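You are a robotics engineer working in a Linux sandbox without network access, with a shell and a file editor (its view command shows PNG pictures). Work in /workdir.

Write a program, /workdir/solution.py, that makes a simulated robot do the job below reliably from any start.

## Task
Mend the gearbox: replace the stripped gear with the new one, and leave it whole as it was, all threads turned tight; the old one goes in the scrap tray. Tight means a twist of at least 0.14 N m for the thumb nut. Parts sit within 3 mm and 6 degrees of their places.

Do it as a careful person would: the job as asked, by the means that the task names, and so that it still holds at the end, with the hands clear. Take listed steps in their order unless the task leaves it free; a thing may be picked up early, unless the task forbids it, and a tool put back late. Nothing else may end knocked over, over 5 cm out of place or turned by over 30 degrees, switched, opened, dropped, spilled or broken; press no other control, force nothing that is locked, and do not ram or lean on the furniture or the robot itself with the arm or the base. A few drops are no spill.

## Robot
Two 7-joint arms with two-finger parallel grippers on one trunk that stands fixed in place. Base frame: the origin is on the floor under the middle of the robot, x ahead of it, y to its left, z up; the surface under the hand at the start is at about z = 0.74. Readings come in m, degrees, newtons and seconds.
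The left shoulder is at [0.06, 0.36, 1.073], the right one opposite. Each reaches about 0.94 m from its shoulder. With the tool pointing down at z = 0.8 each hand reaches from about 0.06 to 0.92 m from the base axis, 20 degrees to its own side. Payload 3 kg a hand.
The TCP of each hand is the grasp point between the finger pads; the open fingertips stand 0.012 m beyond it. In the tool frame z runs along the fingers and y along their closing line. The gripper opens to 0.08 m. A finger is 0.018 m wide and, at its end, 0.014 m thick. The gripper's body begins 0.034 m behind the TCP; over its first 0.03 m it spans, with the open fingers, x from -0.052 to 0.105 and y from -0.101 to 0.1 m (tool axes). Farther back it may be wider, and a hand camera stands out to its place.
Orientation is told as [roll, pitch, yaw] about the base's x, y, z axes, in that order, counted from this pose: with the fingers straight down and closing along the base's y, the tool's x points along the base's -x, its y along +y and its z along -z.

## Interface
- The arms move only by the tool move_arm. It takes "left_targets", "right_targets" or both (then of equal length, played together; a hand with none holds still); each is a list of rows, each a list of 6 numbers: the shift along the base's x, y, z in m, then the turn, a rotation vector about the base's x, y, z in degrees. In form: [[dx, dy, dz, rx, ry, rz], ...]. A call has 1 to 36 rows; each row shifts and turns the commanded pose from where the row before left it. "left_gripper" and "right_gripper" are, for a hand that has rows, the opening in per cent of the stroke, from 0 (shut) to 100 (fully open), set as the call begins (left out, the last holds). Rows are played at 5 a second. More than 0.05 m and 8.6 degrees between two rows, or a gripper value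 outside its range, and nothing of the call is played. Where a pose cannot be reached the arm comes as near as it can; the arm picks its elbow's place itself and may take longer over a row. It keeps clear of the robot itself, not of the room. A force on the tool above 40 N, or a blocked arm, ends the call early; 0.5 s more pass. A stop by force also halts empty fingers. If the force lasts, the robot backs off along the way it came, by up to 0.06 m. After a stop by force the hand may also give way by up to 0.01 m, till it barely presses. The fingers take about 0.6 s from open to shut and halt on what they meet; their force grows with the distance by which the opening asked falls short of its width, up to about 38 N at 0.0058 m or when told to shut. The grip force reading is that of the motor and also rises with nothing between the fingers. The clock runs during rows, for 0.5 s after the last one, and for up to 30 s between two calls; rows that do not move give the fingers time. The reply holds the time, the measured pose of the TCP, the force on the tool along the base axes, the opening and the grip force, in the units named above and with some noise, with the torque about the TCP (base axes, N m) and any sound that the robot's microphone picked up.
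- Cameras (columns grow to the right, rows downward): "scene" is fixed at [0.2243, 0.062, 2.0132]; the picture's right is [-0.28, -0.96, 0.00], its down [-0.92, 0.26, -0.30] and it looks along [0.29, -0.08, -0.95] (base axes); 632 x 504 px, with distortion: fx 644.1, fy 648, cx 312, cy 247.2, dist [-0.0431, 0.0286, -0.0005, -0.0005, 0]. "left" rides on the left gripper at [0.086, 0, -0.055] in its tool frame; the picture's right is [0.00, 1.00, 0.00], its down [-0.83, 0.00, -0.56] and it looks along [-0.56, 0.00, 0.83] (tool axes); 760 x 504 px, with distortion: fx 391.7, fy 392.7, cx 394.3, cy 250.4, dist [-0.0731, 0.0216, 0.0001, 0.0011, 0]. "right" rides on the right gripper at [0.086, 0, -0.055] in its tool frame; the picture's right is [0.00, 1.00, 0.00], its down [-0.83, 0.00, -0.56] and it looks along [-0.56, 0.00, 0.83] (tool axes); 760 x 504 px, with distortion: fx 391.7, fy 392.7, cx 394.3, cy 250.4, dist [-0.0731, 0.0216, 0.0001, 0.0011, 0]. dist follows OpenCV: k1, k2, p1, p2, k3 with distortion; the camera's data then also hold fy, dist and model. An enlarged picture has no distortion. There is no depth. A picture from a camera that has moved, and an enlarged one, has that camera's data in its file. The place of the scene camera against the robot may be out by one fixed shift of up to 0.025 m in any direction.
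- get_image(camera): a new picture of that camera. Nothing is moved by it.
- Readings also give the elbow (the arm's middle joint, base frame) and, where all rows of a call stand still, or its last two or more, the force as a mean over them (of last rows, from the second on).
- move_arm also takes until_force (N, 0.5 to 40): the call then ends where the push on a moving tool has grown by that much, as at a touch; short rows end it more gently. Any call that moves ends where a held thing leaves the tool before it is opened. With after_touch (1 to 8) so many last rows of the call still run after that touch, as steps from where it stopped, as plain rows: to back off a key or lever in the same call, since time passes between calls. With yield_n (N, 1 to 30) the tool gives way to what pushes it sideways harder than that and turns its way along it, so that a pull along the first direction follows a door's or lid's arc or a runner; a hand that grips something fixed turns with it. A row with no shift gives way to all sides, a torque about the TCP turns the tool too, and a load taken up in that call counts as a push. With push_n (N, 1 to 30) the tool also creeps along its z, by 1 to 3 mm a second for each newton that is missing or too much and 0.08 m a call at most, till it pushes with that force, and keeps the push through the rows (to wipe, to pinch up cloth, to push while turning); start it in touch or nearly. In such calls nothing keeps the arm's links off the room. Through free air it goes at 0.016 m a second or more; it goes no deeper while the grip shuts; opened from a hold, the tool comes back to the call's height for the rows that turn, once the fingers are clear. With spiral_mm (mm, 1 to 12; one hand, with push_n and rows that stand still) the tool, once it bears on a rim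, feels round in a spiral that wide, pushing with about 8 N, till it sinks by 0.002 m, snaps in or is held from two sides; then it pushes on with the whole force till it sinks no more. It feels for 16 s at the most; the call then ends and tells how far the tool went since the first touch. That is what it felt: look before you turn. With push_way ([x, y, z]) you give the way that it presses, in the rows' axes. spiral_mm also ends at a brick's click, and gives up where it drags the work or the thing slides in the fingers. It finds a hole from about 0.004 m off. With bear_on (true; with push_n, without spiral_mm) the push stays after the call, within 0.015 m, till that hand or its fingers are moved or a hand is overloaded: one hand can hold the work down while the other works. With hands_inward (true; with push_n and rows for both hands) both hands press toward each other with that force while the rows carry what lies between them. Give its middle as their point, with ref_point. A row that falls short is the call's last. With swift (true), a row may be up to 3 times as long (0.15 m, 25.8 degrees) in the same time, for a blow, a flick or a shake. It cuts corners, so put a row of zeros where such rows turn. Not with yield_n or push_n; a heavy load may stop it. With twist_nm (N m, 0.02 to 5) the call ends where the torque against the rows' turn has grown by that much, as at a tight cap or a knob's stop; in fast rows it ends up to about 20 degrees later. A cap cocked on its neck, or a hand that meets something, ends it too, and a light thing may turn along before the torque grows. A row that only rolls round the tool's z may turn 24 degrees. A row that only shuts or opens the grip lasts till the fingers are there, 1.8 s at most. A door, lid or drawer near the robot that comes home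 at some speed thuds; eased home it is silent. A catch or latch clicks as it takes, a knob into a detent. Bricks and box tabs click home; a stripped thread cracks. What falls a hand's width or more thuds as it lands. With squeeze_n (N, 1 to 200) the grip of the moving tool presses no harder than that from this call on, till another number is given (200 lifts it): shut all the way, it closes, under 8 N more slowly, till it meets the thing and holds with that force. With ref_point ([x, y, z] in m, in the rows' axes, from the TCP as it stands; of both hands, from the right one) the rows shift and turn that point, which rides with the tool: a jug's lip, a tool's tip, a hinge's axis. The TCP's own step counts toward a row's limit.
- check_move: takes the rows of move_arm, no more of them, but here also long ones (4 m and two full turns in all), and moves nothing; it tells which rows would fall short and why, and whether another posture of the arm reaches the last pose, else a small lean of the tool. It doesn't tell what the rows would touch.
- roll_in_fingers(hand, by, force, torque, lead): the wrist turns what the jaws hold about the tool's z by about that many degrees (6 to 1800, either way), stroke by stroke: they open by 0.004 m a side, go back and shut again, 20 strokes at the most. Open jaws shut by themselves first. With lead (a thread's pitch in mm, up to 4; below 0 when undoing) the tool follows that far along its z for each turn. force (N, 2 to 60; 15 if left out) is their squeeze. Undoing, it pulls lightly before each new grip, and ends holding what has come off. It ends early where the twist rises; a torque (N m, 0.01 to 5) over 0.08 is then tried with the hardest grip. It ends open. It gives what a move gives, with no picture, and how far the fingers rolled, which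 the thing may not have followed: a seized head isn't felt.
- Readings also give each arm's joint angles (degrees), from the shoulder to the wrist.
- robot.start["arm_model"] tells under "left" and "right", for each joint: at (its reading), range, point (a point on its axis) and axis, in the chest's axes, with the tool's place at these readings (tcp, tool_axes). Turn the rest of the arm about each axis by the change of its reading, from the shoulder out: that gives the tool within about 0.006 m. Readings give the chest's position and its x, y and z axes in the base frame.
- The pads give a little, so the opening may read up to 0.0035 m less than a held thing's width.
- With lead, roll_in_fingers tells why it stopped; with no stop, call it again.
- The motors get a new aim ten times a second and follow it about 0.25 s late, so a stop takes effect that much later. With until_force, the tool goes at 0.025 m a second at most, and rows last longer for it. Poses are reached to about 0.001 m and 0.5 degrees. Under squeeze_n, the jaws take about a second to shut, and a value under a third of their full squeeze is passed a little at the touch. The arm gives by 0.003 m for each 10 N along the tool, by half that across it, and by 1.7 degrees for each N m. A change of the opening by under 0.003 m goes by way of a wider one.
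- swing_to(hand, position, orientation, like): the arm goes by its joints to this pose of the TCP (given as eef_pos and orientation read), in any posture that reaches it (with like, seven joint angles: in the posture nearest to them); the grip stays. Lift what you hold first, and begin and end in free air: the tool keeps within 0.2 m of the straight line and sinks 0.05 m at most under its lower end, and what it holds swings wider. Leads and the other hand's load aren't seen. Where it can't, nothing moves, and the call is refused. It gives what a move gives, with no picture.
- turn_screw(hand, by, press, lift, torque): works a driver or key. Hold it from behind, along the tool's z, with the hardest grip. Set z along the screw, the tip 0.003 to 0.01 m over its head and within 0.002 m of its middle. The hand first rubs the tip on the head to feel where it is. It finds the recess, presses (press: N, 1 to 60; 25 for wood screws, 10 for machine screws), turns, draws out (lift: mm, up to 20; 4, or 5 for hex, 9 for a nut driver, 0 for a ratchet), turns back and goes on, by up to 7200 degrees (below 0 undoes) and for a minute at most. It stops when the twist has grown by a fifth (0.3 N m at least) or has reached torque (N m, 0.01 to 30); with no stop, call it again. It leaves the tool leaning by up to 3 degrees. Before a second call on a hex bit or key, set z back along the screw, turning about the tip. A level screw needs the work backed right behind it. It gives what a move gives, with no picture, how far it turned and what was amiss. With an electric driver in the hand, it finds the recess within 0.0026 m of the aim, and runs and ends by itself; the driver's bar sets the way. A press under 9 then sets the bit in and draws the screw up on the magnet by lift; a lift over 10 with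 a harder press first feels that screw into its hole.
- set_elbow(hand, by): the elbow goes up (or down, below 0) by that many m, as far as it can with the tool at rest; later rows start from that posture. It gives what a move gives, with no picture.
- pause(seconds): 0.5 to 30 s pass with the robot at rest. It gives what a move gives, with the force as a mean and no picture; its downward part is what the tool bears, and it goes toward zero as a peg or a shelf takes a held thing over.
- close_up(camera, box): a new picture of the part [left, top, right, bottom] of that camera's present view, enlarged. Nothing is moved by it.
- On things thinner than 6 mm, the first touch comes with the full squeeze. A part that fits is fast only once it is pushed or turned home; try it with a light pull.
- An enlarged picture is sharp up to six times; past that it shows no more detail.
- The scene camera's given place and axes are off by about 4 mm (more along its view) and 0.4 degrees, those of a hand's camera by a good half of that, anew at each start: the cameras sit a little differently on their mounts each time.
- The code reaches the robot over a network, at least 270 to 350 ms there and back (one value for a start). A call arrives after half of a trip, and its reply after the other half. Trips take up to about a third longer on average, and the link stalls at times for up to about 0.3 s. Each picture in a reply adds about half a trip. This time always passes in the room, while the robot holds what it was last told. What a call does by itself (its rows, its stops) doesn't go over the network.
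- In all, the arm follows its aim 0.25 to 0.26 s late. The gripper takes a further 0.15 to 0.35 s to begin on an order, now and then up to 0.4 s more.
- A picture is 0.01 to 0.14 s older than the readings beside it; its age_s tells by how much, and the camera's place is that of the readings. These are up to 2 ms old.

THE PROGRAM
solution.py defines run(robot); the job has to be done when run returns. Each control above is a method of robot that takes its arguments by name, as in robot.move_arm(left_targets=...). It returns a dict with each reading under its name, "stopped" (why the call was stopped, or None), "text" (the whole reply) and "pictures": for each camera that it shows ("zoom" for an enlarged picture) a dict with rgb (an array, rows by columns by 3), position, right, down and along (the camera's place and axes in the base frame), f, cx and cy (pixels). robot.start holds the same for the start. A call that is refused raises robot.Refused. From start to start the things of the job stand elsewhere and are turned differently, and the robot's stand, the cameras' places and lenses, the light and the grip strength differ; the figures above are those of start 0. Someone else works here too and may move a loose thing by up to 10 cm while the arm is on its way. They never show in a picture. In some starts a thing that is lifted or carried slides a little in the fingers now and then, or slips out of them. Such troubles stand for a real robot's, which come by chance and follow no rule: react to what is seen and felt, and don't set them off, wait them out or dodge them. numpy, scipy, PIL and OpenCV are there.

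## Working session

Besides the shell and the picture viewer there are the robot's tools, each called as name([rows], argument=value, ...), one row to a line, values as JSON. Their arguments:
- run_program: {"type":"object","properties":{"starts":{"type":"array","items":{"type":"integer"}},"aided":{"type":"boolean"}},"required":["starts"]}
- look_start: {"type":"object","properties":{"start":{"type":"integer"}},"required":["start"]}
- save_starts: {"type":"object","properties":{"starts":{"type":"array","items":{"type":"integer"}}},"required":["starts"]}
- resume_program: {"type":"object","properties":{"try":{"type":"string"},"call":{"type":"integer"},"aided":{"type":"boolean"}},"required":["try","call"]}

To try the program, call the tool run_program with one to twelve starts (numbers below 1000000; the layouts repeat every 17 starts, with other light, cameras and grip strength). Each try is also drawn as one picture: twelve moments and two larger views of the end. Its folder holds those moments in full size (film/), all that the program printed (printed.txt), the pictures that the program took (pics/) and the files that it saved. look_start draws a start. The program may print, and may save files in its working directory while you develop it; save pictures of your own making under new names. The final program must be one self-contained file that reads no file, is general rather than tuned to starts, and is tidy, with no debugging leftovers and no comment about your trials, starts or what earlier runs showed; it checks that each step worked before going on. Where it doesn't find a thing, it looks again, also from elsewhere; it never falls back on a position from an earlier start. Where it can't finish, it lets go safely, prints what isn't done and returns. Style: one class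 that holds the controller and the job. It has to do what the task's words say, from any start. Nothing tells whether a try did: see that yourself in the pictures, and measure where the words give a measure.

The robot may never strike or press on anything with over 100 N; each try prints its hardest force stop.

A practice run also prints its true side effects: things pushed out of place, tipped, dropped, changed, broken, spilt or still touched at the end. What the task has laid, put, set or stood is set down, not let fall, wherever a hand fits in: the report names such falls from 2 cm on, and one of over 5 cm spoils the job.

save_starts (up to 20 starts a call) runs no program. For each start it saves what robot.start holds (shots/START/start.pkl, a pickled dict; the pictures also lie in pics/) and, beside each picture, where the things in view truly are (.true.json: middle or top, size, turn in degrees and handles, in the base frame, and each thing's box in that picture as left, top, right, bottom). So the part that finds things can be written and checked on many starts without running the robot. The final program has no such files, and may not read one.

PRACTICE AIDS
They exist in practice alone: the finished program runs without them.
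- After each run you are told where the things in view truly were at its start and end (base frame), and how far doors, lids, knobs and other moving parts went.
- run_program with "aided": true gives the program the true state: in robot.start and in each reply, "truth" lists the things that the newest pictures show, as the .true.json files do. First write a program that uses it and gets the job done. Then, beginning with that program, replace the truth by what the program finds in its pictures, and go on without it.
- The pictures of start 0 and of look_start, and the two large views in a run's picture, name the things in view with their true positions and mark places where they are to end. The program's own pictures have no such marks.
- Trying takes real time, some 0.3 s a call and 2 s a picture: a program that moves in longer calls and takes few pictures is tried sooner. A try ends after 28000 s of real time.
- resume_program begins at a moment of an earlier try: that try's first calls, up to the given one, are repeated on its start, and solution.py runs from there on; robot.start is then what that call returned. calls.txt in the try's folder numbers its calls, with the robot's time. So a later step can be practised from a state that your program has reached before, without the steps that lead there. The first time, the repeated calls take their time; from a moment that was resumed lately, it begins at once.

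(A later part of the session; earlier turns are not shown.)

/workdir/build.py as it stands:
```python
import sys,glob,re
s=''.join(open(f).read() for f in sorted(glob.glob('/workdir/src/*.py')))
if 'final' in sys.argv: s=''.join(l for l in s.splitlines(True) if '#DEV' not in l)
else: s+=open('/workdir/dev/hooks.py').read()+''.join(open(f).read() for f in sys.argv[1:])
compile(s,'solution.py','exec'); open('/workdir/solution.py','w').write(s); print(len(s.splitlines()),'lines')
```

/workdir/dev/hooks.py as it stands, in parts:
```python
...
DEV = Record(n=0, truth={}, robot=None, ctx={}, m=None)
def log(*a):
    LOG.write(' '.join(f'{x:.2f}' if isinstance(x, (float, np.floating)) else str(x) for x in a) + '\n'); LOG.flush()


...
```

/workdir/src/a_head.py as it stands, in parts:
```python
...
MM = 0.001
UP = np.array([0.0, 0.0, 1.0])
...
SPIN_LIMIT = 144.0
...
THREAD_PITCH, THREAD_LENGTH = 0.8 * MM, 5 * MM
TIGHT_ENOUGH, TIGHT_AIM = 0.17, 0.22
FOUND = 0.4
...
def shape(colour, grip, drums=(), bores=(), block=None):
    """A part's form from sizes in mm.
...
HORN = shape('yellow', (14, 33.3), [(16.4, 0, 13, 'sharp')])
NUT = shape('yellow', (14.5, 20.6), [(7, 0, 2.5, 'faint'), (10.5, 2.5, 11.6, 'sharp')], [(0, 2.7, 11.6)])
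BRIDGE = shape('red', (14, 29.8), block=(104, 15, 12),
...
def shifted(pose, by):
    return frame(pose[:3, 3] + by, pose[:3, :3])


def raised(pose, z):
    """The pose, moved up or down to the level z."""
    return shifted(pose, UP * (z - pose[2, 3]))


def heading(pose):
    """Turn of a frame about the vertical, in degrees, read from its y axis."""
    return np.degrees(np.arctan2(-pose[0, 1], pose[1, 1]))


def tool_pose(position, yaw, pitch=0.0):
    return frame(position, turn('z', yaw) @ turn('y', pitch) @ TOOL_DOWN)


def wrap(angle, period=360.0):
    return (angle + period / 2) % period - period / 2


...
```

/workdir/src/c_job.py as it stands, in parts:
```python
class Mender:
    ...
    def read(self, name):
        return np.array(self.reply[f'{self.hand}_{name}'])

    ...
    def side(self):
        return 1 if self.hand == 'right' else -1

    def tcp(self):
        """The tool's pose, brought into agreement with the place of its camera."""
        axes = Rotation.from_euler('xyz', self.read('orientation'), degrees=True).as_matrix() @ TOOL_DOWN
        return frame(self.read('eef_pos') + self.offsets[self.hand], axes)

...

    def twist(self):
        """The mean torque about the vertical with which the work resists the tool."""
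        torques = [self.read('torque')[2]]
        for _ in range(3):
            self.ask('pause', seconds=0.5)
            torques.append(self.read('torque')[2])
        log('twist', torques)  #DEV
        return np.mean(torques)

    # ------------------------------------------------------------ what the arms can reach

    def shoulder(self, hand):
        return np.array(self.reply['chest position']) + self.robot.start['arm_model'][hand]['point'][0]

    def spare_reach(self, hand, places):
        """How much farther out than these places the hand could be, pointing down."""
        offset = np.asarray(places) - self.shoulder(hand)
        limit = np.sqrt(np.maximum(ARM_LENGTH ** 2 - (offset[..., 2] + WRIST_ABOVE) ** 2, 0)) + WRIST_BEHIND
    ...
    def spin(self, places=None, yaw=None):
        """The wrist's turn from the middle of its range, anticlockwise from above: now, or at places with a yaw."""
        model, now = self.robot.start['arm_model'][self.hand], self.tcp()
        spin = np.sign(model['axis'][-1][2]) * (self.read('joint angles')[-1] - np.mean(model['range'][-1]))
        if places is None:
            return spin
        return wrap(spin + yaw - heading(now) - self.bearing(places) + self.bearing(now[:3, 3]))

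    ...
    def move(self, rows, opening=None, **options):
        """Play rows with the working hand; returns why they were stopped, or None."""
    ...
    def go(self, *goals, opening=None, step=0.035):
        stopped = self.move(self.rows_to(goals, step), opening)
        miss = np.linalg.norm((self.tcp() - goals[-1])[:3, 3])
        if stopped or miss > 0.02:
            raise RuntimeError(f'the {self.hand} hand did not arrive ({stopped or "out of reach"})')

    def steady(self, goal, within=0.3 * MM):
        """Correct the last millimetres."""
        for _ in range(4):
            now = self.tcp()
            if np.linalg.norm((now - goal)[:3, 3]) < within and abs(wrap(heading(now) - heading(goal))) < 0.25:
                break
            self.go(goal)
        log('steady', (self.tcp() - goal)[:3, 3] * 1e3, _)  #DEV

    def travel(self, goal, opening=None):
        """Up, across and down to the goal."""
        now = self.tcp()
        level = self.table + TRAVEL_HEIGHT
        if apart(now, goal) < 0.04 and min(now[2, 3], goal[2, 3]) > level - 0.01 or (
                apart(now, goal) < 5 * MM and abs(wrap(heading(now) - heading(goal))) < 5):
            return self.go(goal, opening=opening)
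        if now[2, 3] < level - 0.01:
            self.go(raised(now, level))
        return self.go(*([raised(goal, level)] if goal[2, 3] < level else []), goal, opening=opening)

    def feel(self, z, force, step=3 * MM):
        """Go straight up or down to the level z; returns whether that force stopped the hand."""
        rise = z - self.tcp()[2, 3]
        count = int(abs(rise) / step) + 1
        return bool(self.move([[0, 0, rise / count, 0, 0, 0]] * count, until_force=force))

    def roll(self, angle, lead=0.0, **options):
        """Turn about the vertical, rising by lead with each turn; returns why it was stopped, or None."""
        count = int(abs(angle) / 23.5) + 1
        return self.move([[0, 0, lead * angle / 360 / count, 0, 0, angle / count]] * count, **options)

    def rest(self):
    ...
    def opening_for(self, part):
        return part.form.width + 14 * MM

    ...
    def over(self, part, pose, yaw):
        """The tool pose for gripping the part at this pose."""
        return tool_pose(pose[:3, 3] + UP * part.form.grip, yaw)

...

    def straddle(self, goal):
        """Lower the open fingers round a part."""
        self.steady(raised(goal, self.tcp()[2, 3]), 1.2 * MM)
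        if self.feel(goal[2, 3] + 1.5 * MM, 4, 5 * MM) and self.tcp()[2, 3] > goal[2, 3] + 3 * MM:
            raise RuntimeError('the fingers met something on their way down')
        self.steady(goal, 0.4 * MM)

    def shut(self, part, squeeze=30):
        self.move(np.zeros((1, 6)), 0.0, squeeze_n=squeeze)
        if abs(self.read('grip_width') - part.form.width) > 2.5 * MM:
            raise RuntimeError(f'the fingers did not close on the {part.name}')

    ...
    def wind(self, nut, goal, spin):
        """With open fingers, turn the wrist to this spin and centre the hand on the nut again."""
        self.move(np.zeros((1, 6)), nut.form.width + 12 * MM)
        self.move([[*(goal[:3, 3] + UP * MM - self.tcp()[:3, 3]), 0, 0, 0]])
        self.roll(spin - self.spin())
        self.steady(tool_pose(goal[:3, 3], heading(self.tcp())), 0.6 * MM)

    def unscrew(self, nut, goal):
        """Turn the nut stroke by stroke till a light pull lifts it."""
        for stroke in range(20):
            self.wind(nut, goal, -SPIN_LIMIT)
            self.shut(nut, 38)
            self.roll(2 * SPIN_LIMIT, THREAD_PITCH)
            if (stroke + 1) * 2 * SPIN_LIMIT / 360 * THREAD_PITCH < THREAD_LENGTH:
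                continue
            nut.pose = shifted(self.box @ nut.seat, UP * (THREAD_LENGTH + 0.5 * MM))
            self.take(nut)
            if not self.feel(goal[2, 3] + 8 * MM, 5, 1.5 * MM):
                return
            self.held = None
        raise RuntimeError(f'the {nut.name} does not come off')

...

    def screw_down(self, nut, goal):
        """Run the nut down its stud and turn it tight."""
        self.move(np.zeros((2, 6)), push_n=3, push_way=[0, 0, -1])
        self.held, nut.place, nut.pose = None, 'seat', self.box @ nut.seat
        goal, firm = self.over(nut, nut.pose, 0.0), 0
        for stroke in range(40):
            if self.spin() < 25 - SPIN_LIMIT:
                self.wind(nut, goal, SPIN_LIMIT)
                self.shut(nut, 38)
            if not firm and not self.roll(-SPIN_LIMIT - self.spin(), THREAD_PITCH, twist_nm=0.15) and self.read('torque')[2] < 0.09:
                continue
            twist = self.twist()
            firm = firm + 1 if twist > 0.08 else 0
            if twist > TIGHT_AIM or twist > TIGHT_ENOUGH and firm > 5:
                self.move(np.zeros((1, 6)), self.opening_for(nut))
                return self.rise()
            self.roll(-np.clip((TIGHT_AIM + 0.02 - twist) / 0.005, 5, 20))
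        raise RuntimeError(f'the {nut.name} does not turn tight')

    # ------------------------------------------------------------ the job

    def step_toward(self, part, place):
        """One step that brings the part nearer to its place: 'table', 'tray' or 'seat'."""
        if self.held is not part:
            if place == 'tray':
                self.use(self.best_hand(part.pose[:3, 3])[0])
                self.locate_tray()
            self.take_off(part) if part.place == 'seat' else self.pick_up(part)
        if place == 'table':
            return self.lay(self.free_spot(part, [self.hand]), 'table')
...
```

```bash
cd /workdir; L=runs/014_start9/log.txt; awk '/^  579 /{g=1} g{print}' $L | grep -v 'seconds=0.5\|steady' | sed 's/np.float64//g' | head -44 | cut -c1-130; echo ...;  awk '/== right nut table/{g=1} g{print}' $L | grep  'twist' | sed 's/np.float64//g' | cut -c1-110 | head -32 | tail -26
```

```text
  579 937.7 l1 gripper=40.8 [-91.8   0.8  90.3] y148.7 j-180 F[0 2 0] T0.04 w32.3 
  580 938.8 l1  [-93.    0.2  91.6] y148.7 j-180 F[-1  0  1] T0.03 w32.3 
  581 942.1 l12  [-92.5  -0.5  91.9] y68.3 j84 F[ 0 -1  0] T-0.02 w32.3 
  582 943.3 l1  [-91.6  -0.2  90.3] y67.9 j84 F[ 0 -1  0] T0.0 w32.3 
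  583 944.3 l1  [-92.1   0.   89.9] y68.5 j84 F[0 0 1] T-0.01 w32.3 
  584 945.7 l1  [-91.9   0.3  90.3] y68.1 j84 F[0 0 0] T0.0 w32.3 
  585 947.2 l1 squeeze=38 gripper=0 [-92.   -0.1  90.9] y68.2 j84 F[ 0 -4  2] T0.04 w20.8 
twist [(0.04), (0.05), (0.05), (0.04)]
  589 952.3 l1  [-90.7  -0.6  90.6] y48.3 j66 F[ 0 -7  1] T0.09 w20.3 
  590 953.4 l11 twist=0.15 [-91.7  -0.2  90.9] y46.8 j64 F[-1 -1  1] T0.16 w20.2 row 2 (left hand): the torque grew by the amount 
twist [(0.16), (0.13), (0.12), (0.05)]
  594 958.4 l1  [-91.9  -0.3  90.8] y26.6 j45 F[0 0 1] T0.13 w21.1 
twist [(0.13), (0.03), (0.0), (-0.07)]
  598 963.4 l1  [-91.9  -0.7  90.7] y6.8 j26 F[0 0 0] T0.24 w20.5 
  599 964.6 l10 twist=0.15 [-91.9  -0.7  90.7] y6.1 j26 F[-1  0  1] T0.24 w20.5 row 2 (left hand): the torque grew by the amount a
twist [(0.24), (0.18), (0.09), (0.04)]
  603 969.8 l1  [-91.9  -0.7  90.6] y-14.3 j7 F[-1  0  1] T0.14 w20.7 
twist [(0.14), (-0.05), (-0.06), (-0.08)]
  607 974.9 l1  [-92.2  -0.9  90.6] y-33.7 j-12 F[-3 -1  0] T0.31 w20.5 
  608 976.4 l8 twist=0.15 [-92.2  -0.2  90.8] y-65.4 j-42 F[0 3 0] T0.18 w20.4 row 2 (left hand): the torque grew by the amount as
twist [(0.18), (0.02), (0.08), (0.06)]
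  612 981.6 l1  [-94.   -0.6  90.9] y-85.5 j-61 F[-1  0  2] T-0.03 w20.5 
twist [(-0.03), (-0.03), (-0.15), (0.0)]
  616 986.8 l1  [-93.2   0.1  90.9] y-104.7 j-79 F[-2  4  1] T0.32 w20.5 
  617 987.9 l5 twist=0.15 [-91.1  -0.1  90.9] y-106.7 j-80 F[2 1 1] T0.15 w20.6 row 2 (left hand): the torque grew by the amount a
twist [(0.15), (0.18), (0.14), (0.13)]
  621 993.1 l1  [-94.1   1.   91. ] y-124.8 j-98 F[ 0  3 -1] T0.12 w21.0 
twist [(0.12), (-0.08), (-0.09), (-0.09)]
  625 998.3 l1  [-92.5   0.1  91.1] y-144.8 j-117 F[2 2 0] T0.28 w21.0 
  626 1000.4 l4 twist=0.15 [-92.2  -0.4  91. ] y149.6 j-179 F[-1 -2  1] T-0.07 w20.2 row 4 (left hand): the torque grew by the amo
twist [(-0.07), (0.01), (0.22), (0.17)]
  630 1005.4 l1  [-92.5  -0.5  91. ] y129.3 j-199 F[1 1 0] T0.08 w21.0 
  631 1006.7 l1 gripper=40.8 [-92.4  -0.6  91. ] y129.2 j-199 F[ 0  0 -1] T-0.01 w32.7 
  632 1007.7 l1  [-91.5  -0.1  92. ] y129.3 j-199 F[-1 -1  0] T0.0 w32.7 
  633 1011.3 l13  [-90.9  -0.6  91.7] y67.3 j83 F[0 1 0] T-0.04 w32.7 
  634 1012.3 l1  [-92.3  -0.   90.5] y67.1 j83 F[0 0 0] T-0.02 w32.7 
  635 1013.8 l1 squeeze=38 gripper=0 [-92.5  -0.1  90.7] y67.2 j83 F[ 0 -1  0] T0.07 w20.7 
twist [(0.07), (0.06), (0.07), (0.07)]
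  639 1018.9 l1  [-92.1  -0.1  90.6] y46.9 j64 F[ 1 -4  0] T-0.06 w20.5 
  640 1020.0 l11 twist=0.15 [-93.    0.7  90.7] y43.7 j61 F[ 0 -1  0] T0.0 w20.5 row 2 (left hand): the torque grew by the amount 
twist [(0.0), (0.05), (0.01), (0.06)]
  644 1025.2 l1  [-92.5   0.7  90.7] y23.8 j42 F[ 1 -1  0] T0.14 w20.8 
  645 1026.5 l10 twist=0.15 [-92.3   0.7  90.4] y4.6 j24 F[1 0 0] T0.09 w20.1 row 2 (left hand): the torque grew by the amount ask
twist [(0.09), (0.19), (0.14), (0.21)]
...
  819 1287.3 r12 twist=0.15 [92.3 -0.  90.2] y-61.0 j78 F[ 0 -1 -1] T-0.06 w21.0 
  826 1300.0 r12 twist=0.15 [92.1 -0.2 89.5] y-61.0 j79 F[3 0 0] T0.07 w20.5 
  835 1312.5 r12 twist=0.15 [91.9  0.7 91.6] y-165.1 j-157 F[ 0 -1  1] T0.07 w20.8 row 2 (right hand): the tor
twist [(0.07), (0.0), (0.02), (0.0)]
  840 1318.7 r11 twist=0.15 [92.3  0.6 91.5] y167.1 j-131 F[ 1 -2  2] T-0.06 w20.8 row 2 (right hand): the tor
twist [(-0.06), (0.04), (-0.03), (-0.04)]
  845 1324.9 r10 twist=0.15 [92.8  0.9 91.4] y144.3 j-110 F[2 0 0] T0.18 w20.7 row 2 (right hand): the torque 
twist [(0.18), (0.14), (0.16), (0.1)]
twist [(0.05), (-0.06), (-0.11), (-0.16)]
  854 1336.5 r8 twist=0.15 [92.6 -0.1 91. ] y73.1 j-44 F[-1  1  0] T0.14 w20.4 row 3 (right hand): the torque 
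twist [(0.14), (0.19), (0.24), (0.04)]
twist [(0.08), (0.12), (0.06), (-0.17)]
  863 1348.6 r5 twist=0.15 [92.3  0.1 90.8] y2.6 j20 F[0 0 1] T0.16 w20.3 row 2 (right hand): the torque grew 
twist [(0.16), (0.08), (0.05), (0.14)]
twist [(0.09), (-0.04), (-0.05), (-0.09)]
  872 1360.4 r2 twist=0.15 [92.6  0.1 91. ] y-68.1 j85 F[0 3 0] T0.09 w20.5 row 2 (right hand): the torque gre
twist [(0.09), (0.17), (0.07), (0.14)]
twist [(0.07), (-0.01), (0.01), (0.04)]
  888 1382.6 r11 twist=0.15 [92.2  0.1 90.7] y-178.9 j-145 F[2 0 0] T0.27 w20.8 row 2 (right hand): the torque
twist [(0.27), (0.22), (0.07), (0.14)]
twist [(0.19), (0.03), (0.03), (0.03)]
  897 1393.9 r10 twist=0.15 [92.8  0.8 90.4] y146.0 j-113 F[ 1 -1  2] T0.2 w20.4 row 2 (right hand): the torqu
twist [(0.2), (0.14), (0.14), (0.15)]
twist [(0.05), (0.01), (-0.02), (-0.05)]
  906 1405.2 r8 twist=0.15 [93.3  0.6 90. ] y107.7 j-77 F[-2  2  0] T0.17 w20.3 row 2 (right hand): the torque
twist [(0.17), (0.22), (0.22), (0.23)]
```

```bash
cd /workdir; cat runs/010_start0/log.txt | sed 's/; thumb nut.*//' | cut -c1-110 | head -62; grep -n "squeeze\|twist" runs/010_start0/solution.py | tail
```

```text
roll 831.2 l [-92.4  -0.7 833.2] y76.9 F[0 0 3] T0.01 w20.7 
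  truth a thumb nut [-92.2  -0.8 827. ] y-137.0 t0
roll 836.0 l [-92.1  -1.1 832.7] y148.3 F[0 0 2] T-0.05 w20.4 
  truth a thumb nut [-92.2  -0.8 826. ] y-66.0 t0
grip 837.9 l [-92.   -0.9 831.3] y148.3 F[0 0 0] T0.04 w30.5 
roll 841.2 l [-91.9   0.1 832.3] y76.6 F[1 1 0] T0.01 w30.5 
grip 842.6 l [-92.3  -0.5 832.3] y76.5 F[ 0 -4  1] T0.02 w20.4 
roll 846.9 l [-92.1  -0.7 831.8] y148.8 F[ 1 -5  4] T0.0 w20.3 
  truth a thumb nut [-92.2  -0.8 825. ] y6.0 t0
grip 849.6 l [-92.3  -0.9 831.6] y148.3 F[0 1 0] T0.01 w30.4 
roll 852.8 l [-92.1   0.6 830.1] y76.8 F[-1 -1  1] T-0.03 w30.4 
grip 854.1 l [-91.8  -0.6 829.8] y76.6 F[-1 -3  2] T0.03 w20.6 
roll 857.3 l [-92.2  -0.6 829.5] y148.5 F[ 0 -2  0] T0.02 w20.6 
  truth a thumb nut [-92.2  -0.8 825. ] y77.0 t0
grip 859.2 l [-92.2  -0.6 829.5] y148.7 F[0 0 1] T0.0 w30.2 
roll 862.4 l [-92.2   0.8 830. ] y77.0 F[ 1  0 -1] T0.01 w30.2 
grip 863.8 l [-92.   -0.5 830.3] y76.5 F[ 0 -3  1] T0.02 w20.7 
roll 867.0 l [-92.   -0.6 829.7] y148.2 F[ 1 -5  4] T-0.07 w20.7 
  truth a thumb nut [-92.2  -0.8 824. ] y149.0 t0
grip 869.3 l [-92.   -0.5 829.7] y148.1 F[-1  1  1] T0.0 w30.4 
roll 872.5 l [-93.2   0.1 828.2] y77.2 F[-1  1  2] T-0.01 w30.4 
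grip 873.7 l [-92.9  -0.3 827.8] y76.8 F[ 0  0 -1] T0.1 w29.5 
roll 874.7 l [-92.9  -0.6 829.4] y76.3 F[-1 -5  3] T0.0 w21.0 row 2 (left hand): the torque grew by the amount
  truth a thumb nut [-92.2  -0.8 824. ] y154.0 t0
  truth a thumb nut [-92.2  -0.8 824. ] y154.0 t0
pause 877.4 l [-92.9  -0.6 829.4] y76.1 F[-1 -4  3] T0.0 w21.0 
step 879.2 l [-93.   -0.5 829.4] y72.2 F[-1 -5  4] T0.03 w21.0 
step 881.0 l [-93.   -0.4 829.3] y68.1 F[-1 -4  2] T0.0 w21.0 
step 882.8 l [-93.1  -0.5 829.3] y64.3 F[-1 -5  4] T0.02 w21.0 
  truth a thumb nut [-92.2  -0.8 824. ] y141.0 t0
step 885.1 l [-93.1  -0.4 829.3] y60.3 F[ 0 -1  2] T-0.01 w21.0 
step 886.9 l [-93.1  -0.3 829.2] y56.2 F[ 2 -1  3] T0.03 w20.7 
step 888.7 l [-93.2  -0.2 829.2] y52.1 F[ 0 -1  3] T0.04 w20.7 
  truth a thumb nut [-92.2  -0.8 824. ] y127.0 t0
step 891.0 l [-93.1  -0.1 829.2] y48.4 F[2 0 2] T0.03 w20.7 
step 892.8 l [-93.1   0.2 829.1] y44.0 F[-1 -1  3] T0.01 w20.7 
step 894.6 l [-93.    0.2 829.1] y40.3 F[2 0 3] T0.02 w20.7 
  truth a thumb nut [-92.2  -0.8 824. ] y115.0 t0
step 896.9 l [-93.    0.2 829.1] y36.2 F[ 1 -1  2] T0.01 w20.7 
step 898.7 l [-92.9   0.3 829.1] y32.3 F[0 0 2] T0.05 w20.7 
step 900.4 l [-92.9   0.3 829.1] y28.2 F[ 0 -2  4] T0.0 w20.7 
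  truth a thumb nut [-92.2  -0.8 824. ] y102.0 t0
63:        s.grip(h,0,n=1,squeeze_n=sq); s.go(h,s.G(p[0],p[1],.88),R)
76:        r=b.roll(h,-288,push_n=3,twist_nm=.1) if i<2 else b.roll(h,-288,dz=-.00064,twist_nm=.1)
79:        b.grip(h,38,n=1); b.roll(h,288); b.grip(h,0,n=1,squeeze_n=38)
82:        r=b.roll(h,-36,step=6,twist_nm=.1)
```

```bash
cd /workdir; cat runs/011_start0/log.txt | sed 's/; thumb nut.*//' | cut -c1-120 | grep -n "" | sed -n 1,75p; sed -n '/^def run/,$p' runs/011_start0/solution.py | head -24
```

```text
1:grip 902.7 l [-91.6  -0.7 828.2] y-113.3 F[0 0 1] T0.0 w30.6 
2:mv 903.7 l [-91.6  -0.7 831.2] y-113.3 F[0 0 0] T0.04 w30.6 
3:roll 904.9 l [-91.6  -0.8 831.5] y-64.9 F[ 0 -1  0] T0.0 w30.6 
4:fine 909.3 l [-91.2  -0.1 831.1] y76.9 F[0 0 0] T0.01 w30.6 
5:grip 910.7 l [-91.2  -0.5 831.1] y76.7 F[ 0 -2  1] T-0.01 w20.2 
6:roll 917.0 l [-91.8   0.4 830.3] y148.9 F[ 0  2 -5] T-0.02 w20.2 
7:  truth a thumb nut [-92.2  -0.8 823. ] y147.0 t0
8:grip 920.5 l [-91.7   0.5 828.8] y148.9 F[0 0 0] T-0.02 w30.2 
9:roll 923.8 l [-90.8  -0.6 830.5] y76.8 F[0 0 0] T0.01 w30.2 
10:fine 924.8 l [-92.2  -0.2 831.8] y76.6 F[-1 -1 -1] T0.03 w30.2 
11:grip 926.2 l [-92.4  -0.8 831.6] y76.5 F[ 0 -1 -1] T-0.02 w20.3 
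12:roll 932.5 l [-92.1  -1.1 831. ] y149.0 F[ 0 -3 -1] T-0.01 w20.3 
13:  truth a thumb nut [-92.2  -0.8 823. ] y-140.0 t0
14:grip 935.2 l [-92.   -0.1 832.2] y149.0 F[0 0 0] T-0.02 w30.5 
15:roll 938.5 l [-91.6  -0.1 832.5] y76.9 F[0 1 0] T0.02 w30.5 
16:fine 939.4 l [-92.8  -1.2 830.7] y76.8 F[1 1 0] T0.0 w30.5 
17:grip 941.2 l [-92.6  -0.8 830.8] y76.7 F[1 1 0] T-0.02 w20.3 
18:roll 946.8 l [-92.   -1.  830.3] y148.5 F[ 3 -2  0] T-0.04 w20.3 
19:  truth a thumb nut [-92.2  -0.8 822. ] y-68.0 t0
20:grip 949.0 l [-94.3   0.1 831.2] y149.0 F[0 0 1] T-0.01 w30.2 
21:roll 952.4 l [-94.3   0.2 831.8] y77.6 F[ 1  0 -1] T0.02 w30.2 
22:fine 953.4 l [-91.6  -1.  831.2] y76.6 F[0 0 0] T-0.01 w30.2 
23:grip 954.8 l [-91.6  -0.7 831.2] y76.1 F[0 3 1] T0.0 w20.4 
24:roll 957.1 l [-91.9  -1.  831. ] y-1.9 F[-2  1  1] T0.04 w20.4 row 8 (left hand): the torque grew by the amount asked; t
25:  truth a thumb nut [-92.2  -0.8 822. ] y-146.0 t0
26:pause 959.4 l [-91.9  -1.  831. ] y-1.9 F[-1  2  0] T-0.03 w20.4 
27:step 961.2 l [-91.9  -1.  831. ] y-5.7 F[ 0 -1  0] T0.03 w20.4 
28:step 963.0 l [-91.9  -1.1 831. ] y-9.8 F[-1  3  0] T0.08 w20.4 
29:step 964.8 l [-91.9  -1.  831. ] y-13.5 F[-2 -1  0] T0.04 w20.4 
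30:step 966.6 l [-92.  -1. 831.] y-17.6 F[-1 -2  2] T0.12 w20.4 
31:  truth a thumb nut [-92.2  -0.8 822. ] y-162.0 t0
32:step 968.9 l [-92.   -1.1 831. ] y-21.5 F[0 4 0] T0.1 w20.4 
33:step 970.7 l [-92.1  -1.1 831. ] y-25.4 F[1 0 0] T0.09 w20.4 
34:step 972.5 l [-92.1  -1.1 831. ] y-29.5 F[-1  0  2] T0.19 w20.4 
35:step 974.3 l [-92.1  -1.1 831. ] y-33.3 F[1 1 0] T0.16 w20.4 
36:  truth a thumb nut [-92.2  -0.8 822. ] y-176.0 t0
37:step 976.6 l [-92.1  -1.1 831. ] y-37.3 F[ 1  1 -1] T0.16 w20.4 
38:step 978.5 l [-92.1  -1.1 831. ] y-41.3 F[1 1 1] T0.18 w20.4 
39:step 980.3 l [-92.2  -1.2 830.7] y-45.1 F[ 0  3 -1] T0.25 w20.5 
40:step 982.1 l [-92.5  -1.3 830.7] y-49.3 F[-2  5  0] T0.31 w20.5 
41:  truth a thumb nut [-92.2  -0.8 822. ] y172.0 t0
42:step 984.4 l [-92.3  -1.1 830.7] y-53.4 F[-1  1 -1] T0.19 w21.0 
43:step 986.2 l [-92.3  -1.  830.7] y-57.3 F[-3 -1  1] T0.15 w21.1 
44:step 988.0 l [-92.4  -1.1 830.8] y-61.5 F[-1  1 -1] T0.16 w20.8 
45:step 989.7 l [-92.   -0.7 830.8] y-65.8 F[ 0 -3  1] T0.0 w20.8 
46:  truth a thumb nut [-92.2  -0.8 822. ] y171.0 t0
47:grip 991.6 l [-92.   -0.7 830.8] y-65.9 F[-1  0  0] T-0.01 w29.9 
48:mv 992.8 l [-92.2   0.8 889.7] y-65.8 F[0 1 0] T-0.04 w29.9 
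49:  truth a thumb nut [-92.2  -0.8 822. ] y171.0 t0
50:roll 994.5 l [-92.1  -0.4 891.3] y-103.5 F[1 0 0] T-0.02 w29.9 
51:go 996.5 l [-296.9  -99.6  948.2] y-102.7 F[1 0 0] T0.0 w29.9 
52:go 998.8 r [117.3 -90.4 882.9] y17.0 F[ 0  0 -1] T0.04 w51.9 
53:  truth roundhorn0 round horn [119.9 -88.3 746. ] y-105.0 t0
54:go 1000.7 r [121.4 -88.5 777.5] y17.2 F[0 1 1] T0.0 w51.9 
55:go 1002.4 r [121.2 -87.3 754. ] y16.7 F[0 0 0] T-0.02 w51.9 
56:fine 1003.4 r [120.3 -88.3 755. ] y17.1 F[ 0 -1  0] T0.01 w51.9 
57:grip 1005.0 r [120.  -88.4 755.3] y17.1 F[-1  0 -1] T-0.02 w33.1 
58:go 1006.6 r [122.1 -89.2 881.3] y17.1 F[ 0  1 -1] T0.0 w33.1 
59:go 1009.0 r [ 30.6   0.1 879.7] y76.9 F[0 0 0] T-0.02 w33.1 
60:  truth horn2 round horn [ 30.8  -0.1 870. ] y-45.0 t0
61:go 1010.6 r [ 34.7   0.3 851.7] y76.8 F[ 0  0 -1] T0.02 w33.1 
62:fine 1011.6 r [ 32.   -0.5 847.3] y77.3 F[ 0  0 -1] T0.0 w33.1 
63:fine 1012.6 r [ 33.3   0.8 848.4] y76.8 F[0 0 0] T0.02 w33.1 
64:down 1014.8 r [ 33.1  -0.3 834.6] y76.8 F[0 0 0] T0.01 w33.1 row 7 (right hand): F changed by as much as was asked; the 
65:  truth horn3 round horn [ 32.8   0.4 826. ] y-45.0 t0
66:press4 1016.7 r [ 33.1  -0.3 834.6] y76.8 F[0 0 0] T-0.01 w33.1 row 3 (right hand): F changed by as much as was asked; t
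67:  truth a round horn [ 32.8   0.4 826. ] y-45.0 t0
68:press8 1019.2 r [ 33.   -0.1 834.6] y76.8 F[0 0 0] T-0.01 w33.1 row 6 (right hand): F changed by as much as was asked; t
69:  truth a round horn [ 32.8   0.4 826. ] y-45.0 t0
70:press12 1021.9 r [ 32.7   0.3 834.6] y76.8 F[ 0 -2  2] T0.02 w33.1 row 7 (right hand): F changed by as much as was asked
71:  truth a round horn [ 32.8   0.4 826. ] y-45.0 t0
72:press16 1025.1 r [ 32.6   0.1 834.6] y76.8 F[ 0 -1  1] T-0.03 w33.1 row 10 (right hand): F changed by as much as was ask
73:  truth a round horn [ 32.8   0.4 826. ] y-45.0 t1
74:press20 1028.9 r [ 32.4  -0.1 834.6] y76.8 F[0 0 0] T0.0 w33.1 row 12 (right hand): F changed by as much as was asked; t
75:  truth a round horn [ 32.8   0.4 826. ] y-45.0 t1
def run(robot):
    b=B(robot); h='left'; R=Rz(77); L=Rz(-103); b.watch=('thumb',); b.cut=90
    b.grip(h,38,n=1); b.mv(h,[[0,0,.003,0,0,0]]); b.roll(h,48)
    for i in range(5):
        b.fine(h,b.G(-.092,-.0005,.8315),Rz(77),1); b.grip(h,0,n=1,squeeze_n=38)
        r=b.roll(h,-288,step=12,twist_nm=.1)
        b.pic(h,'a')
        if r['stopped']: break
        b.grip(h,38,n=1); b.roll(h,288)
    b.call('pause',h,seconds=1)
    for i in range(16):
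        r=b.mv(h,[[0,0,0,0,0,-2]]*2+[[0]*6]*3,tag='step')
        if i%4==3: b.pic(h,'a')
    b.grip(h,38,n=1); b.mv(h,[[0,0,.03,0,0,0]]*2); b.pic(h,'a')
    b.roll(h,(-103-b.r['left_orientation'][2]+180)%360-180); b.go(h,b.G(-.3,-.1,.95),L)
    h='right'
    b.pick(h,'round horn',(.12,-.09),.7545,Rz(-13+30),65,30); b.put(h,.033,.848,.8335,R,60,'horn',rel=False)
    for f in (4,8,12,16,20):
        b.mv(h,[[0,0,-.001,0,0,0]]*12,until_force=f,tag=f'press{f}'); b.pic(h,'a')
    b.mv(h,[[0,0,.001,0,0,0]]*8,until_force=3,tag='pull'); b.pic(h,'a')
```

```bash
cd /workdir; L=runs/014_start9/log.txt; awk '/== right nut seat/{g=1} g{print}' $L | grep  'squeeze=38' -A1 | grep -v '^--' | head -22 | cut -c1-150;  awk '/== left nut seat/{g=1} g{print}' $L | grep  'squeeze=38' -A1 | grep -v '^--' | head -6 | cut -c1-150
```

```text
  70 116.4 r1 squeeze=38 gripper=0 [91.6  0.3 90.3] y-65.8 j87 F[-2  3  0] T-0.03 w20.4 
  71 119.9 r13  [91.8  0.2 91. ] y-137.8 j-180 F[-2  3 -1] T0.02 w20.4 
  79 132.0 r1 squeeze=38 gripper=0 [91.3 -0.  90.1] y-57.8 j80 F[-4  5  0] T-0.02 w20.9 
  80 135.5 r13  [91.3  0.5 90.6] y-129.7 j-188 F[4 0 0] T-0.03 w20.8 
  88 149.9 r1 squeeze=38 gripper=0 [90.9 -0.5 90.1] y-56.8 j78 F[-2  3  0] T0.01 w20.6 
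  89 153.4 r13  [91.1  0.6 90.7] y-128.5 j-190 F[0 0 0] T0.0 w20.4 
  97 165.4 r1 squeeze=38 gripper=0 [91.6  0.3 90. ] y-57.8 j80 F[-3  4  0] T0.0 w20.2 
  98 168.8 r13  [91.6  0.3 90.6] y-129.6 j-189 F[0 0 2] T0.01 w20.2 
  106 180.7 r1 squeeze=38 gripper=0 [91.5  0.2 90.5] y-58.7 j80 F[ 0 -1  0] T0.0 w20.2 
  107 184.1 r13  [91.5  0.3 91.2] y-130.1 j-188 F[-1  2  1] T0.01 w20.2 
  115 195.6 r1 squeeze=38 gripper=0 [91.6  0.2 90.7] y-57.6 j79 F[0 0 0] T-0.01 w20.3 
  116 199.0 r13  [91.7  0.7 91.7] y-129.8 j-189 F[-3 -2  2] T-0.02 w20.2 
  124 211.0 r1 squeeze=38 gripper=0 [91.8  0.3 90.5] y-58.3 j80 F[-3  3  0] T-0.02 w20.6 
  125 214.4 r13  [91.4  0.5 91.2] y-130.2 j-188 F[-2  3  0] T0.04 w20.6 
  133 226.4 r1 squeeze=38 gripper=0 [91.7  0.4 89.8] y-58.0 j80 F[-2  2  0] T0.0 w20.5 
  134 229.9 r13  [92.2  0.  91.1] y-130.0 j-188 F[-2  3  0] T-0.01 w20.5 
  164 277.9 l1 squeeze=38 gripper=0 [-91.6  -0.3  90.5] y141.7 j-184 F[0 0 0] T-0.01 w20.6 
  165 281.4 l13  [-91.8   0.2  91. ] y69.7 j89 F[0 5 1] T-0.05 w20.1 
  172 292.3 l1 squeeze=38 gripper=0 [-91.4  -0.2  90.9] y150.8 j-176 F[ 3 -1  0] T0.0 w20.5 
  173 295.8 l13  [-91.6  -0.   91.5] y79.0 j98 F[3 2 1] T-0.01 w20.4 
  180 307.0 l1 squeeze=38 gripper=0 [-91.7  -0.1  90.6] y151.6 j-175 F[-1  0  1] T0.01 w20.1 
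  181 310.5 l13  [-91.2   0.2  90.9] y79.8 j99 F[-1  5  1] T0.02 w20.6 
  164 277.9 l1 squeeze=38 gripper=0 [-91.6  -0.3  90.5] y141.7 j-184 F[0 0 0] T-0.01 w20.6 
  165 281.4 l13  [-91.8   0.2  91. ] y69.7 j89 F[0 5 1] T-0.05 w20.1 
  172 292.3 l1 squeeze=38 gripper=0 [-91.4  -0.2  90.9] y150.8 j-176 F[ 3 -1  0] T0.0 w20.5 
  173 295.8 l13  [-91.6  -0.   91.5] y79.0 j98 F[3 2 1] T-0.01 w20.4 
  180 307.0 l1 squeeze=38 gripper=0 [-91.7  -0.1  90.6] y151.6 j-175 F[-1  0  1] T0.01 w20.1 
  181 310.5 l13  [-91.2   0.2  90.9] y79.8 j99 F[-1  5  1] T0.02 w20.6 
```

```bash
cd /workdir; grep -n "heard" runs/014_start9/log.txt | cut -c1-60,150-260; python - <<'E'
s=open('/workdir/src/c_job.py').read()
i=s.index("    def twist(self):"); j=s.index("    # ------------------------------------------------------------ what the arms can reach")
s=s[:i]+s[j:]
i=s.index("    def steady("); j=s.index("    def travel(")
s=s[:i]+'''    def steady(self, goal, within=0.35 * MM):
        """Correct the last millimetres, always arriving from above so that the joints' play stays on one side."""
        for _ in range(4):
            now = self.tcp()
            log('steady', (now - goal)[:3, 3] * 1e3, wrap(heading(now) - heading(goal)), _)  #DEV
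            if np.linalg.norm((now - goal)[:3, 3]) < within and abs(wrap(heading(now) - heading(goal))) < within / MM:
                break
            self.go(shifted(goal, UP * 8 * MM), goal, step=6 * MM)

'''+s[j:]
i=s.index("    def straddle("); j=s.index("    def shut(")
s=s[:i]+'''    def straddle(self, goal):
        """Lower the open fingers round a part."""
        self.steady(raised(goal, self.tcp()[2, 3]), 0.6 * MM)
        if self.feel(goal[2, 3], 4, 5 * MM) and self.tcp()[2, 3] > goal[2, 3] + 3 * MM:
            raise RuntimeError('the fingers met something on their way down')
        self.steady(goal, 0.6 * MM)

'''+s[j:]
s=s.replace('''        self.move([[*(goal[:3, 3] + UP * MM - self.tcp()[:3, 3]), 0, 0, 0]])
        self.roll(spin - self.spin())
        self.steady(tool_pose(goal[:3, 3], heading(self.tcp())), 0.6 * MM)
''','''        self.roll(spin - self.spin(), rise=goal[2, 3] - self.tcp()[2, 3])
        self.steady(tool_pose(goal[:3, 3], heading(self.tcp())), 1.2 * MM)
''')
s=s.replace('''    def roll(self, angle, lead=0.0, **options):
        """Turn about the vertical, rising by lead with each turn; returns why it was stopped, or None."""
        count = int(abs(angle) / 23.5) + 1
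        return self.move([[0, 0, lead * angle / 360 / count, 0, 0, angle / count]] * count, **options)
''','''    def roll(self, angle, rise=None, **options):
        """Turn about the vertical, by default rising as a nut would; returns why it was stopped, or None."""
        count = int(abs(angle) / 23.5) + 1
        rise = THREAD_PITCH * angle / 360 if rise is None else rise
        return self.move([[0, 0, rise / count, 0, 0, angle / count]] * count, **options)
''').replace("self.roll(2 * SPIN_LIMIT, THREAD_PITCH)","self.roll(2 * SPIN_LIMIT)")
i=s.index("    def screw_down("); j=s.index("    # ------------------------------------------------------------ the job")
s=s[:i]+'''    def screw_down(self, nut, goal):
        """Run the nut down its stud and turn it tight."""
        self.move(np.zeros((2, 6)), push_n=3, push_way=[0, 0, -1])
        self.held, nut.place, nut.pose = None, 'stud', self.box @ nut.seat
        goal = self.over(nut, nut.pose, 0.0)
        for _ in range(16):
            stiff = self.roll(-SPIN_LIMIT - self.spin(), twist_nm=0.15) or self.read('torque')[2] > 0.1
            if self.spin() < 70 - SPIN_LIMIT:
                self.wind(nut, goal, SPIN_LIMIT - 80 * bool(stiff))
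                self.shut(nut, 38)
            if stiff and self.tighten() > TIGHT_ENOUGH:
                self.move(np.zeros((1, 6)), self.opening_for(nut))
                nut.place = 'seat'
                return self.rise()
        raise RuntimeError(f'the {nut.name} does not turn tight')

    def tighten(self):
        """Turn on in small steps till the twist is enough; returns the most that two steps running have shown."""
        most, last = 0.0, 0.0
        for _ in range(16):
            self.roll(-4.0)
            torque = self.read('torque')[2]
            most, last = max(most, (last + torque) / 2), torque
            if most > TIGHT_AIM:
                break
        log('tighten', most)  #DEV
        return most

'''+s[j:]
open('/workdir/src/c_job.py','w').write(s)
s=open('/workdir/src/a_head.py').read()
s=s.replace("NUT = shape('yellow', (14.5, 20.6)","NUT = shape('yellow', (15.5, 20.6)").replace("TIGHT_ENOUGH, TIGHT_AIM = 0.17, 0.22","TIGHT_ENOUGH, TIGHT_AIM = 0.18, 0.22")
open('/workdir/src/a_head.py','w').write(s)
E
python build.py; cp runs/014_start9/map_survey.png pics/m.png; du -sh runs/014_start9
```

```text
53:  46 79.4 r4 until=20 [ 31.9   0.2 106.2] y77.3 j-42 F[-1
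1294:  1027 1569.7 r6 until=14 [32.6  0.9 93.1] y96.7 j-65 F
1294 lines
42M	runs/014_start9
```

View /workdir/pics/m.png

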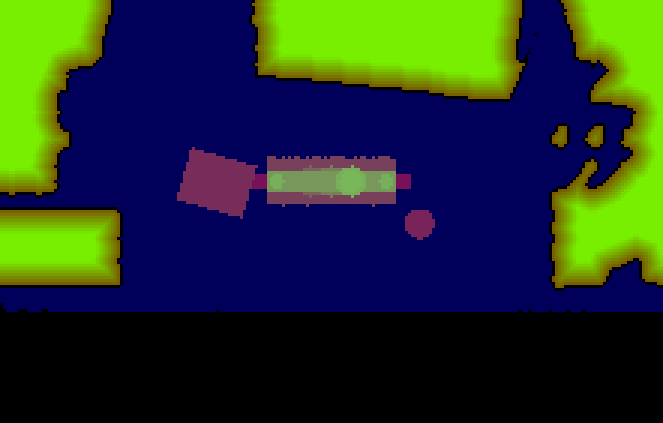

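```bash
cd /workdir && ls && wc -l src/*.py dev/*.py && cat src/a_head.py
```

```text
build.py
dev
pics
runs
shots
solution.py
src
start0
  129 src/a_head.py
  402 src/b_vision.py
  673 src/c_job.py
   17 dev/e.py
   90 dev/hooks.py
   71 dev/lib.py
   16 dev/mont.py
   28 dev/ortho.py
   13 dev/t1.py
   13 dev/t2.py
   14 dev/t3.py
   16 dev/t4.py
   27 dev/t5.py
   19 dev/t6.py
   22 dev/t7.py
   13 dev/t8.py
   27 dev/v.py
 1590 total
"""Replace the stripped gear of the gearbox and build the gearbox up again.

The gearbox frame has u along the bridge (toward the horn), v across it (away
from the robot) and z up from the table top.  A part's frame has its origin in
the middle of its underside.  Poses are 4 x 4 matrices; lengths are in metres.
"""
from types import SimpleNamespace as Record

import cv2
import numpy as np
from scipy.optimize import least_squares
from scipy.spatial.transform import Rotation

MM = 0.001
UP = np.array([0.0, 0.0, 1.0])

# The robot.
HANDS = ('left', 'right')
TOOL_DOWN = np.diag([-1.0, 1.0, -1.0])
CAMERA_AT = np.array([0.086, 0.0, -0.055])
FINGERTIP = 12 * MM
STROKE = 80 * MM
ARM_LENGTH, WRIST_ABOVE, WRIST_BEHIND = 0.718, 0.207, 0.088
SPIN_LIMIT = 144.0

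# The bench and the gearbox.
TABLE_ABOUT = 0.74
TRAVEL_HEIGHT = 0.14
POST, SHAFT = 91.9 * MM, 32.9 * MM
TRAY_SIZE, TRAY_RIM, TRAY_FLOOR = (0.108, 0.084), 22 * MM, 4 * MM
HORN_DOTS, HORN_DOT_RING = 12, 12.7 * MM
THREAD_PITCH, THREAD_LENGTH = 0.8 * MM, 5 * MM
TIGHT_ENOUGH, TIGHT_AIM = 0.18, 0.22
FOUND = 0.4
MAP_CELL, MAP_CORNER, MAP_SIZE = 5 * MM, np.array([-0.55, -0.40]), (141, 221)


def shape(colour, grip, drums=(), bores=(), block=None):
    """A part's form from sizes in mm.

    grip is (height of the TCP, width), drums are (radius, foot, top, kind of edge), bores are (u, radius, z),
    and a block is (half length, half width, height).
    """
    drums = [(r * MM, z0 * MM, z1 * MM, kind) for r, z0, z1, kind in drums]
    block = None if block is None else np.array(block) * MM
    return Record(colour=colour, grip=grip[0] * MM, width=grip[1] * MM, drums=drums, block=block,
                  bores=np.array(bores).reshape(-1, 3) * MM,
                  radius=max(drums)[0] if drums else block[1], height=drums[-1][2] if drums else block[2])


DISC, PINION = (23.1, 0, 8, 'toothed'), (7.9, 8, 18, 'faint')
HORN = shape('yellow', (14, 33.3), [(16.4, 0, 13, 'sharp')])
NUT = shape('yellow', (15.5, 20.6), [(7, 0, 2.5, 'faint'), (10.5, 2.5, 11.6, 'sharp')], [(0, 2.7, 11.6)])
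BRIDGE = shape('red', (14, 29.8), block=(104, 15, 12),
               bores=[(-91.9, 2.8, 12), (-32.9, 2.8, 12), (0, 2.8, 12), (32.9, 9.5, 12), (91.9, 2.8, 12)])
OUTPUT_GEAR = shape('black', (23, 16.7), [DISC, (8.5, 8, 26, 'sharp'), (5, 26, 36, 'sharp')])
BLUE_GEAR = shape('blue', (21.5, 16.5), [DISC, PINION, (5.5, 18, 21, 'faint')], [(0, 2.8, 21)])
SLEEVE = shape('grey', (14, 11.6), [(6, 0, 12.4, 'sharp')], [(0, 3.2, 12.4)])
OLD_GEAR = shape('brown', (21.5, 16.5), [DISC, PINION], [(0, 2.8, 18)])
NEW_GEAR = shape('white', (21.5, 16.5), [DISC, PINION], [(0, 2.8, 18)])

# Name, form, place along u, height of the seat and of the pin's tip (mm), in the order of taking apart.
PARTS = (('horn', HORN, SHAFT, 79, 88),
         ('right nut', NUT, POST, 76, 84.5),
         ('left nut', NUT, -POST, 76, 84.5),
         ('bridge', BRIDGE, 0.0, 64, 88),
         ('output gear', OUTPUT_GEAR, SHAFT, 52, 72),
         ('blue gear', BLUE_GEAR, 0.0, 42, 72),
         ('sleeve', SLEEVE, -SHAFT, 50, 72),
         ('stripped gear', OLD_GEAR, -SHAFT, 32, 72),
         ('new gear', NEW_GEAR, -SHAFT, 32, 72))


# ---------------------------------------------------------------- geometry

def turn(axis, degrees):
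    return Rotation.from_euler(axis, degrees, degrees=True).as_matrix()


def frame(origin, axes=np.eye(3)):
    pose = np.eye(4)
    pose[:3, :3], pose[:3, 3] = axes, origin
    return pose


def carry(pose, points):
    return np.asarray(points) @ pose[:3, :3].T + pose[:3, 3]


def shifted(pose, by):
    return frame(pose[:3, 3] + by, pose[:3, :3])


def raised(pose, z):
    """The pose, moved up or down to the level z."""
    return shifted(pose, UP * (z - pose[2, 3]))


def heading(pose):
    """Turn of a frame about the vertical, in degrees, read from its y axis."""
    return np.degrees(np.arctan2(-pose[0, 1], pose[1, 1]))


def tool_pose(position, yaw, pitch=0.0):
    return frame(position, turn('z', yaw) @ turn('y', pitch) @ TOOL_DOWN)


def wrap(angle, period=360.0):
    return (angle + period / 2) % period - period / 2


def apart(first, second):
    """Level distance between two poses."""
    return np.hypot(*(first - second)[:2, 3])


def ring(radius, z, angles):
    return np.stack([radius * np.cos(angles), radius * np.sin(angles), np.full(len(angles), z)], -1)


def lattice(xs, ys, step):
    """Level points that fill a rectangle."""
    lines = [np.linspace(*ends, int(round(abs(ends[1] - ends[0]) / step)) + 1) for ends in (xs, ys)]
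    return np.stack(np.meshgrid(*lines, [0.0]), -1).reshape(-1, 3)


def grid_of_shifts(reach, step):
    ends = np.array([-1, 1]) * round(reach / step) * step
    return lattice(ends, ends, step)
```

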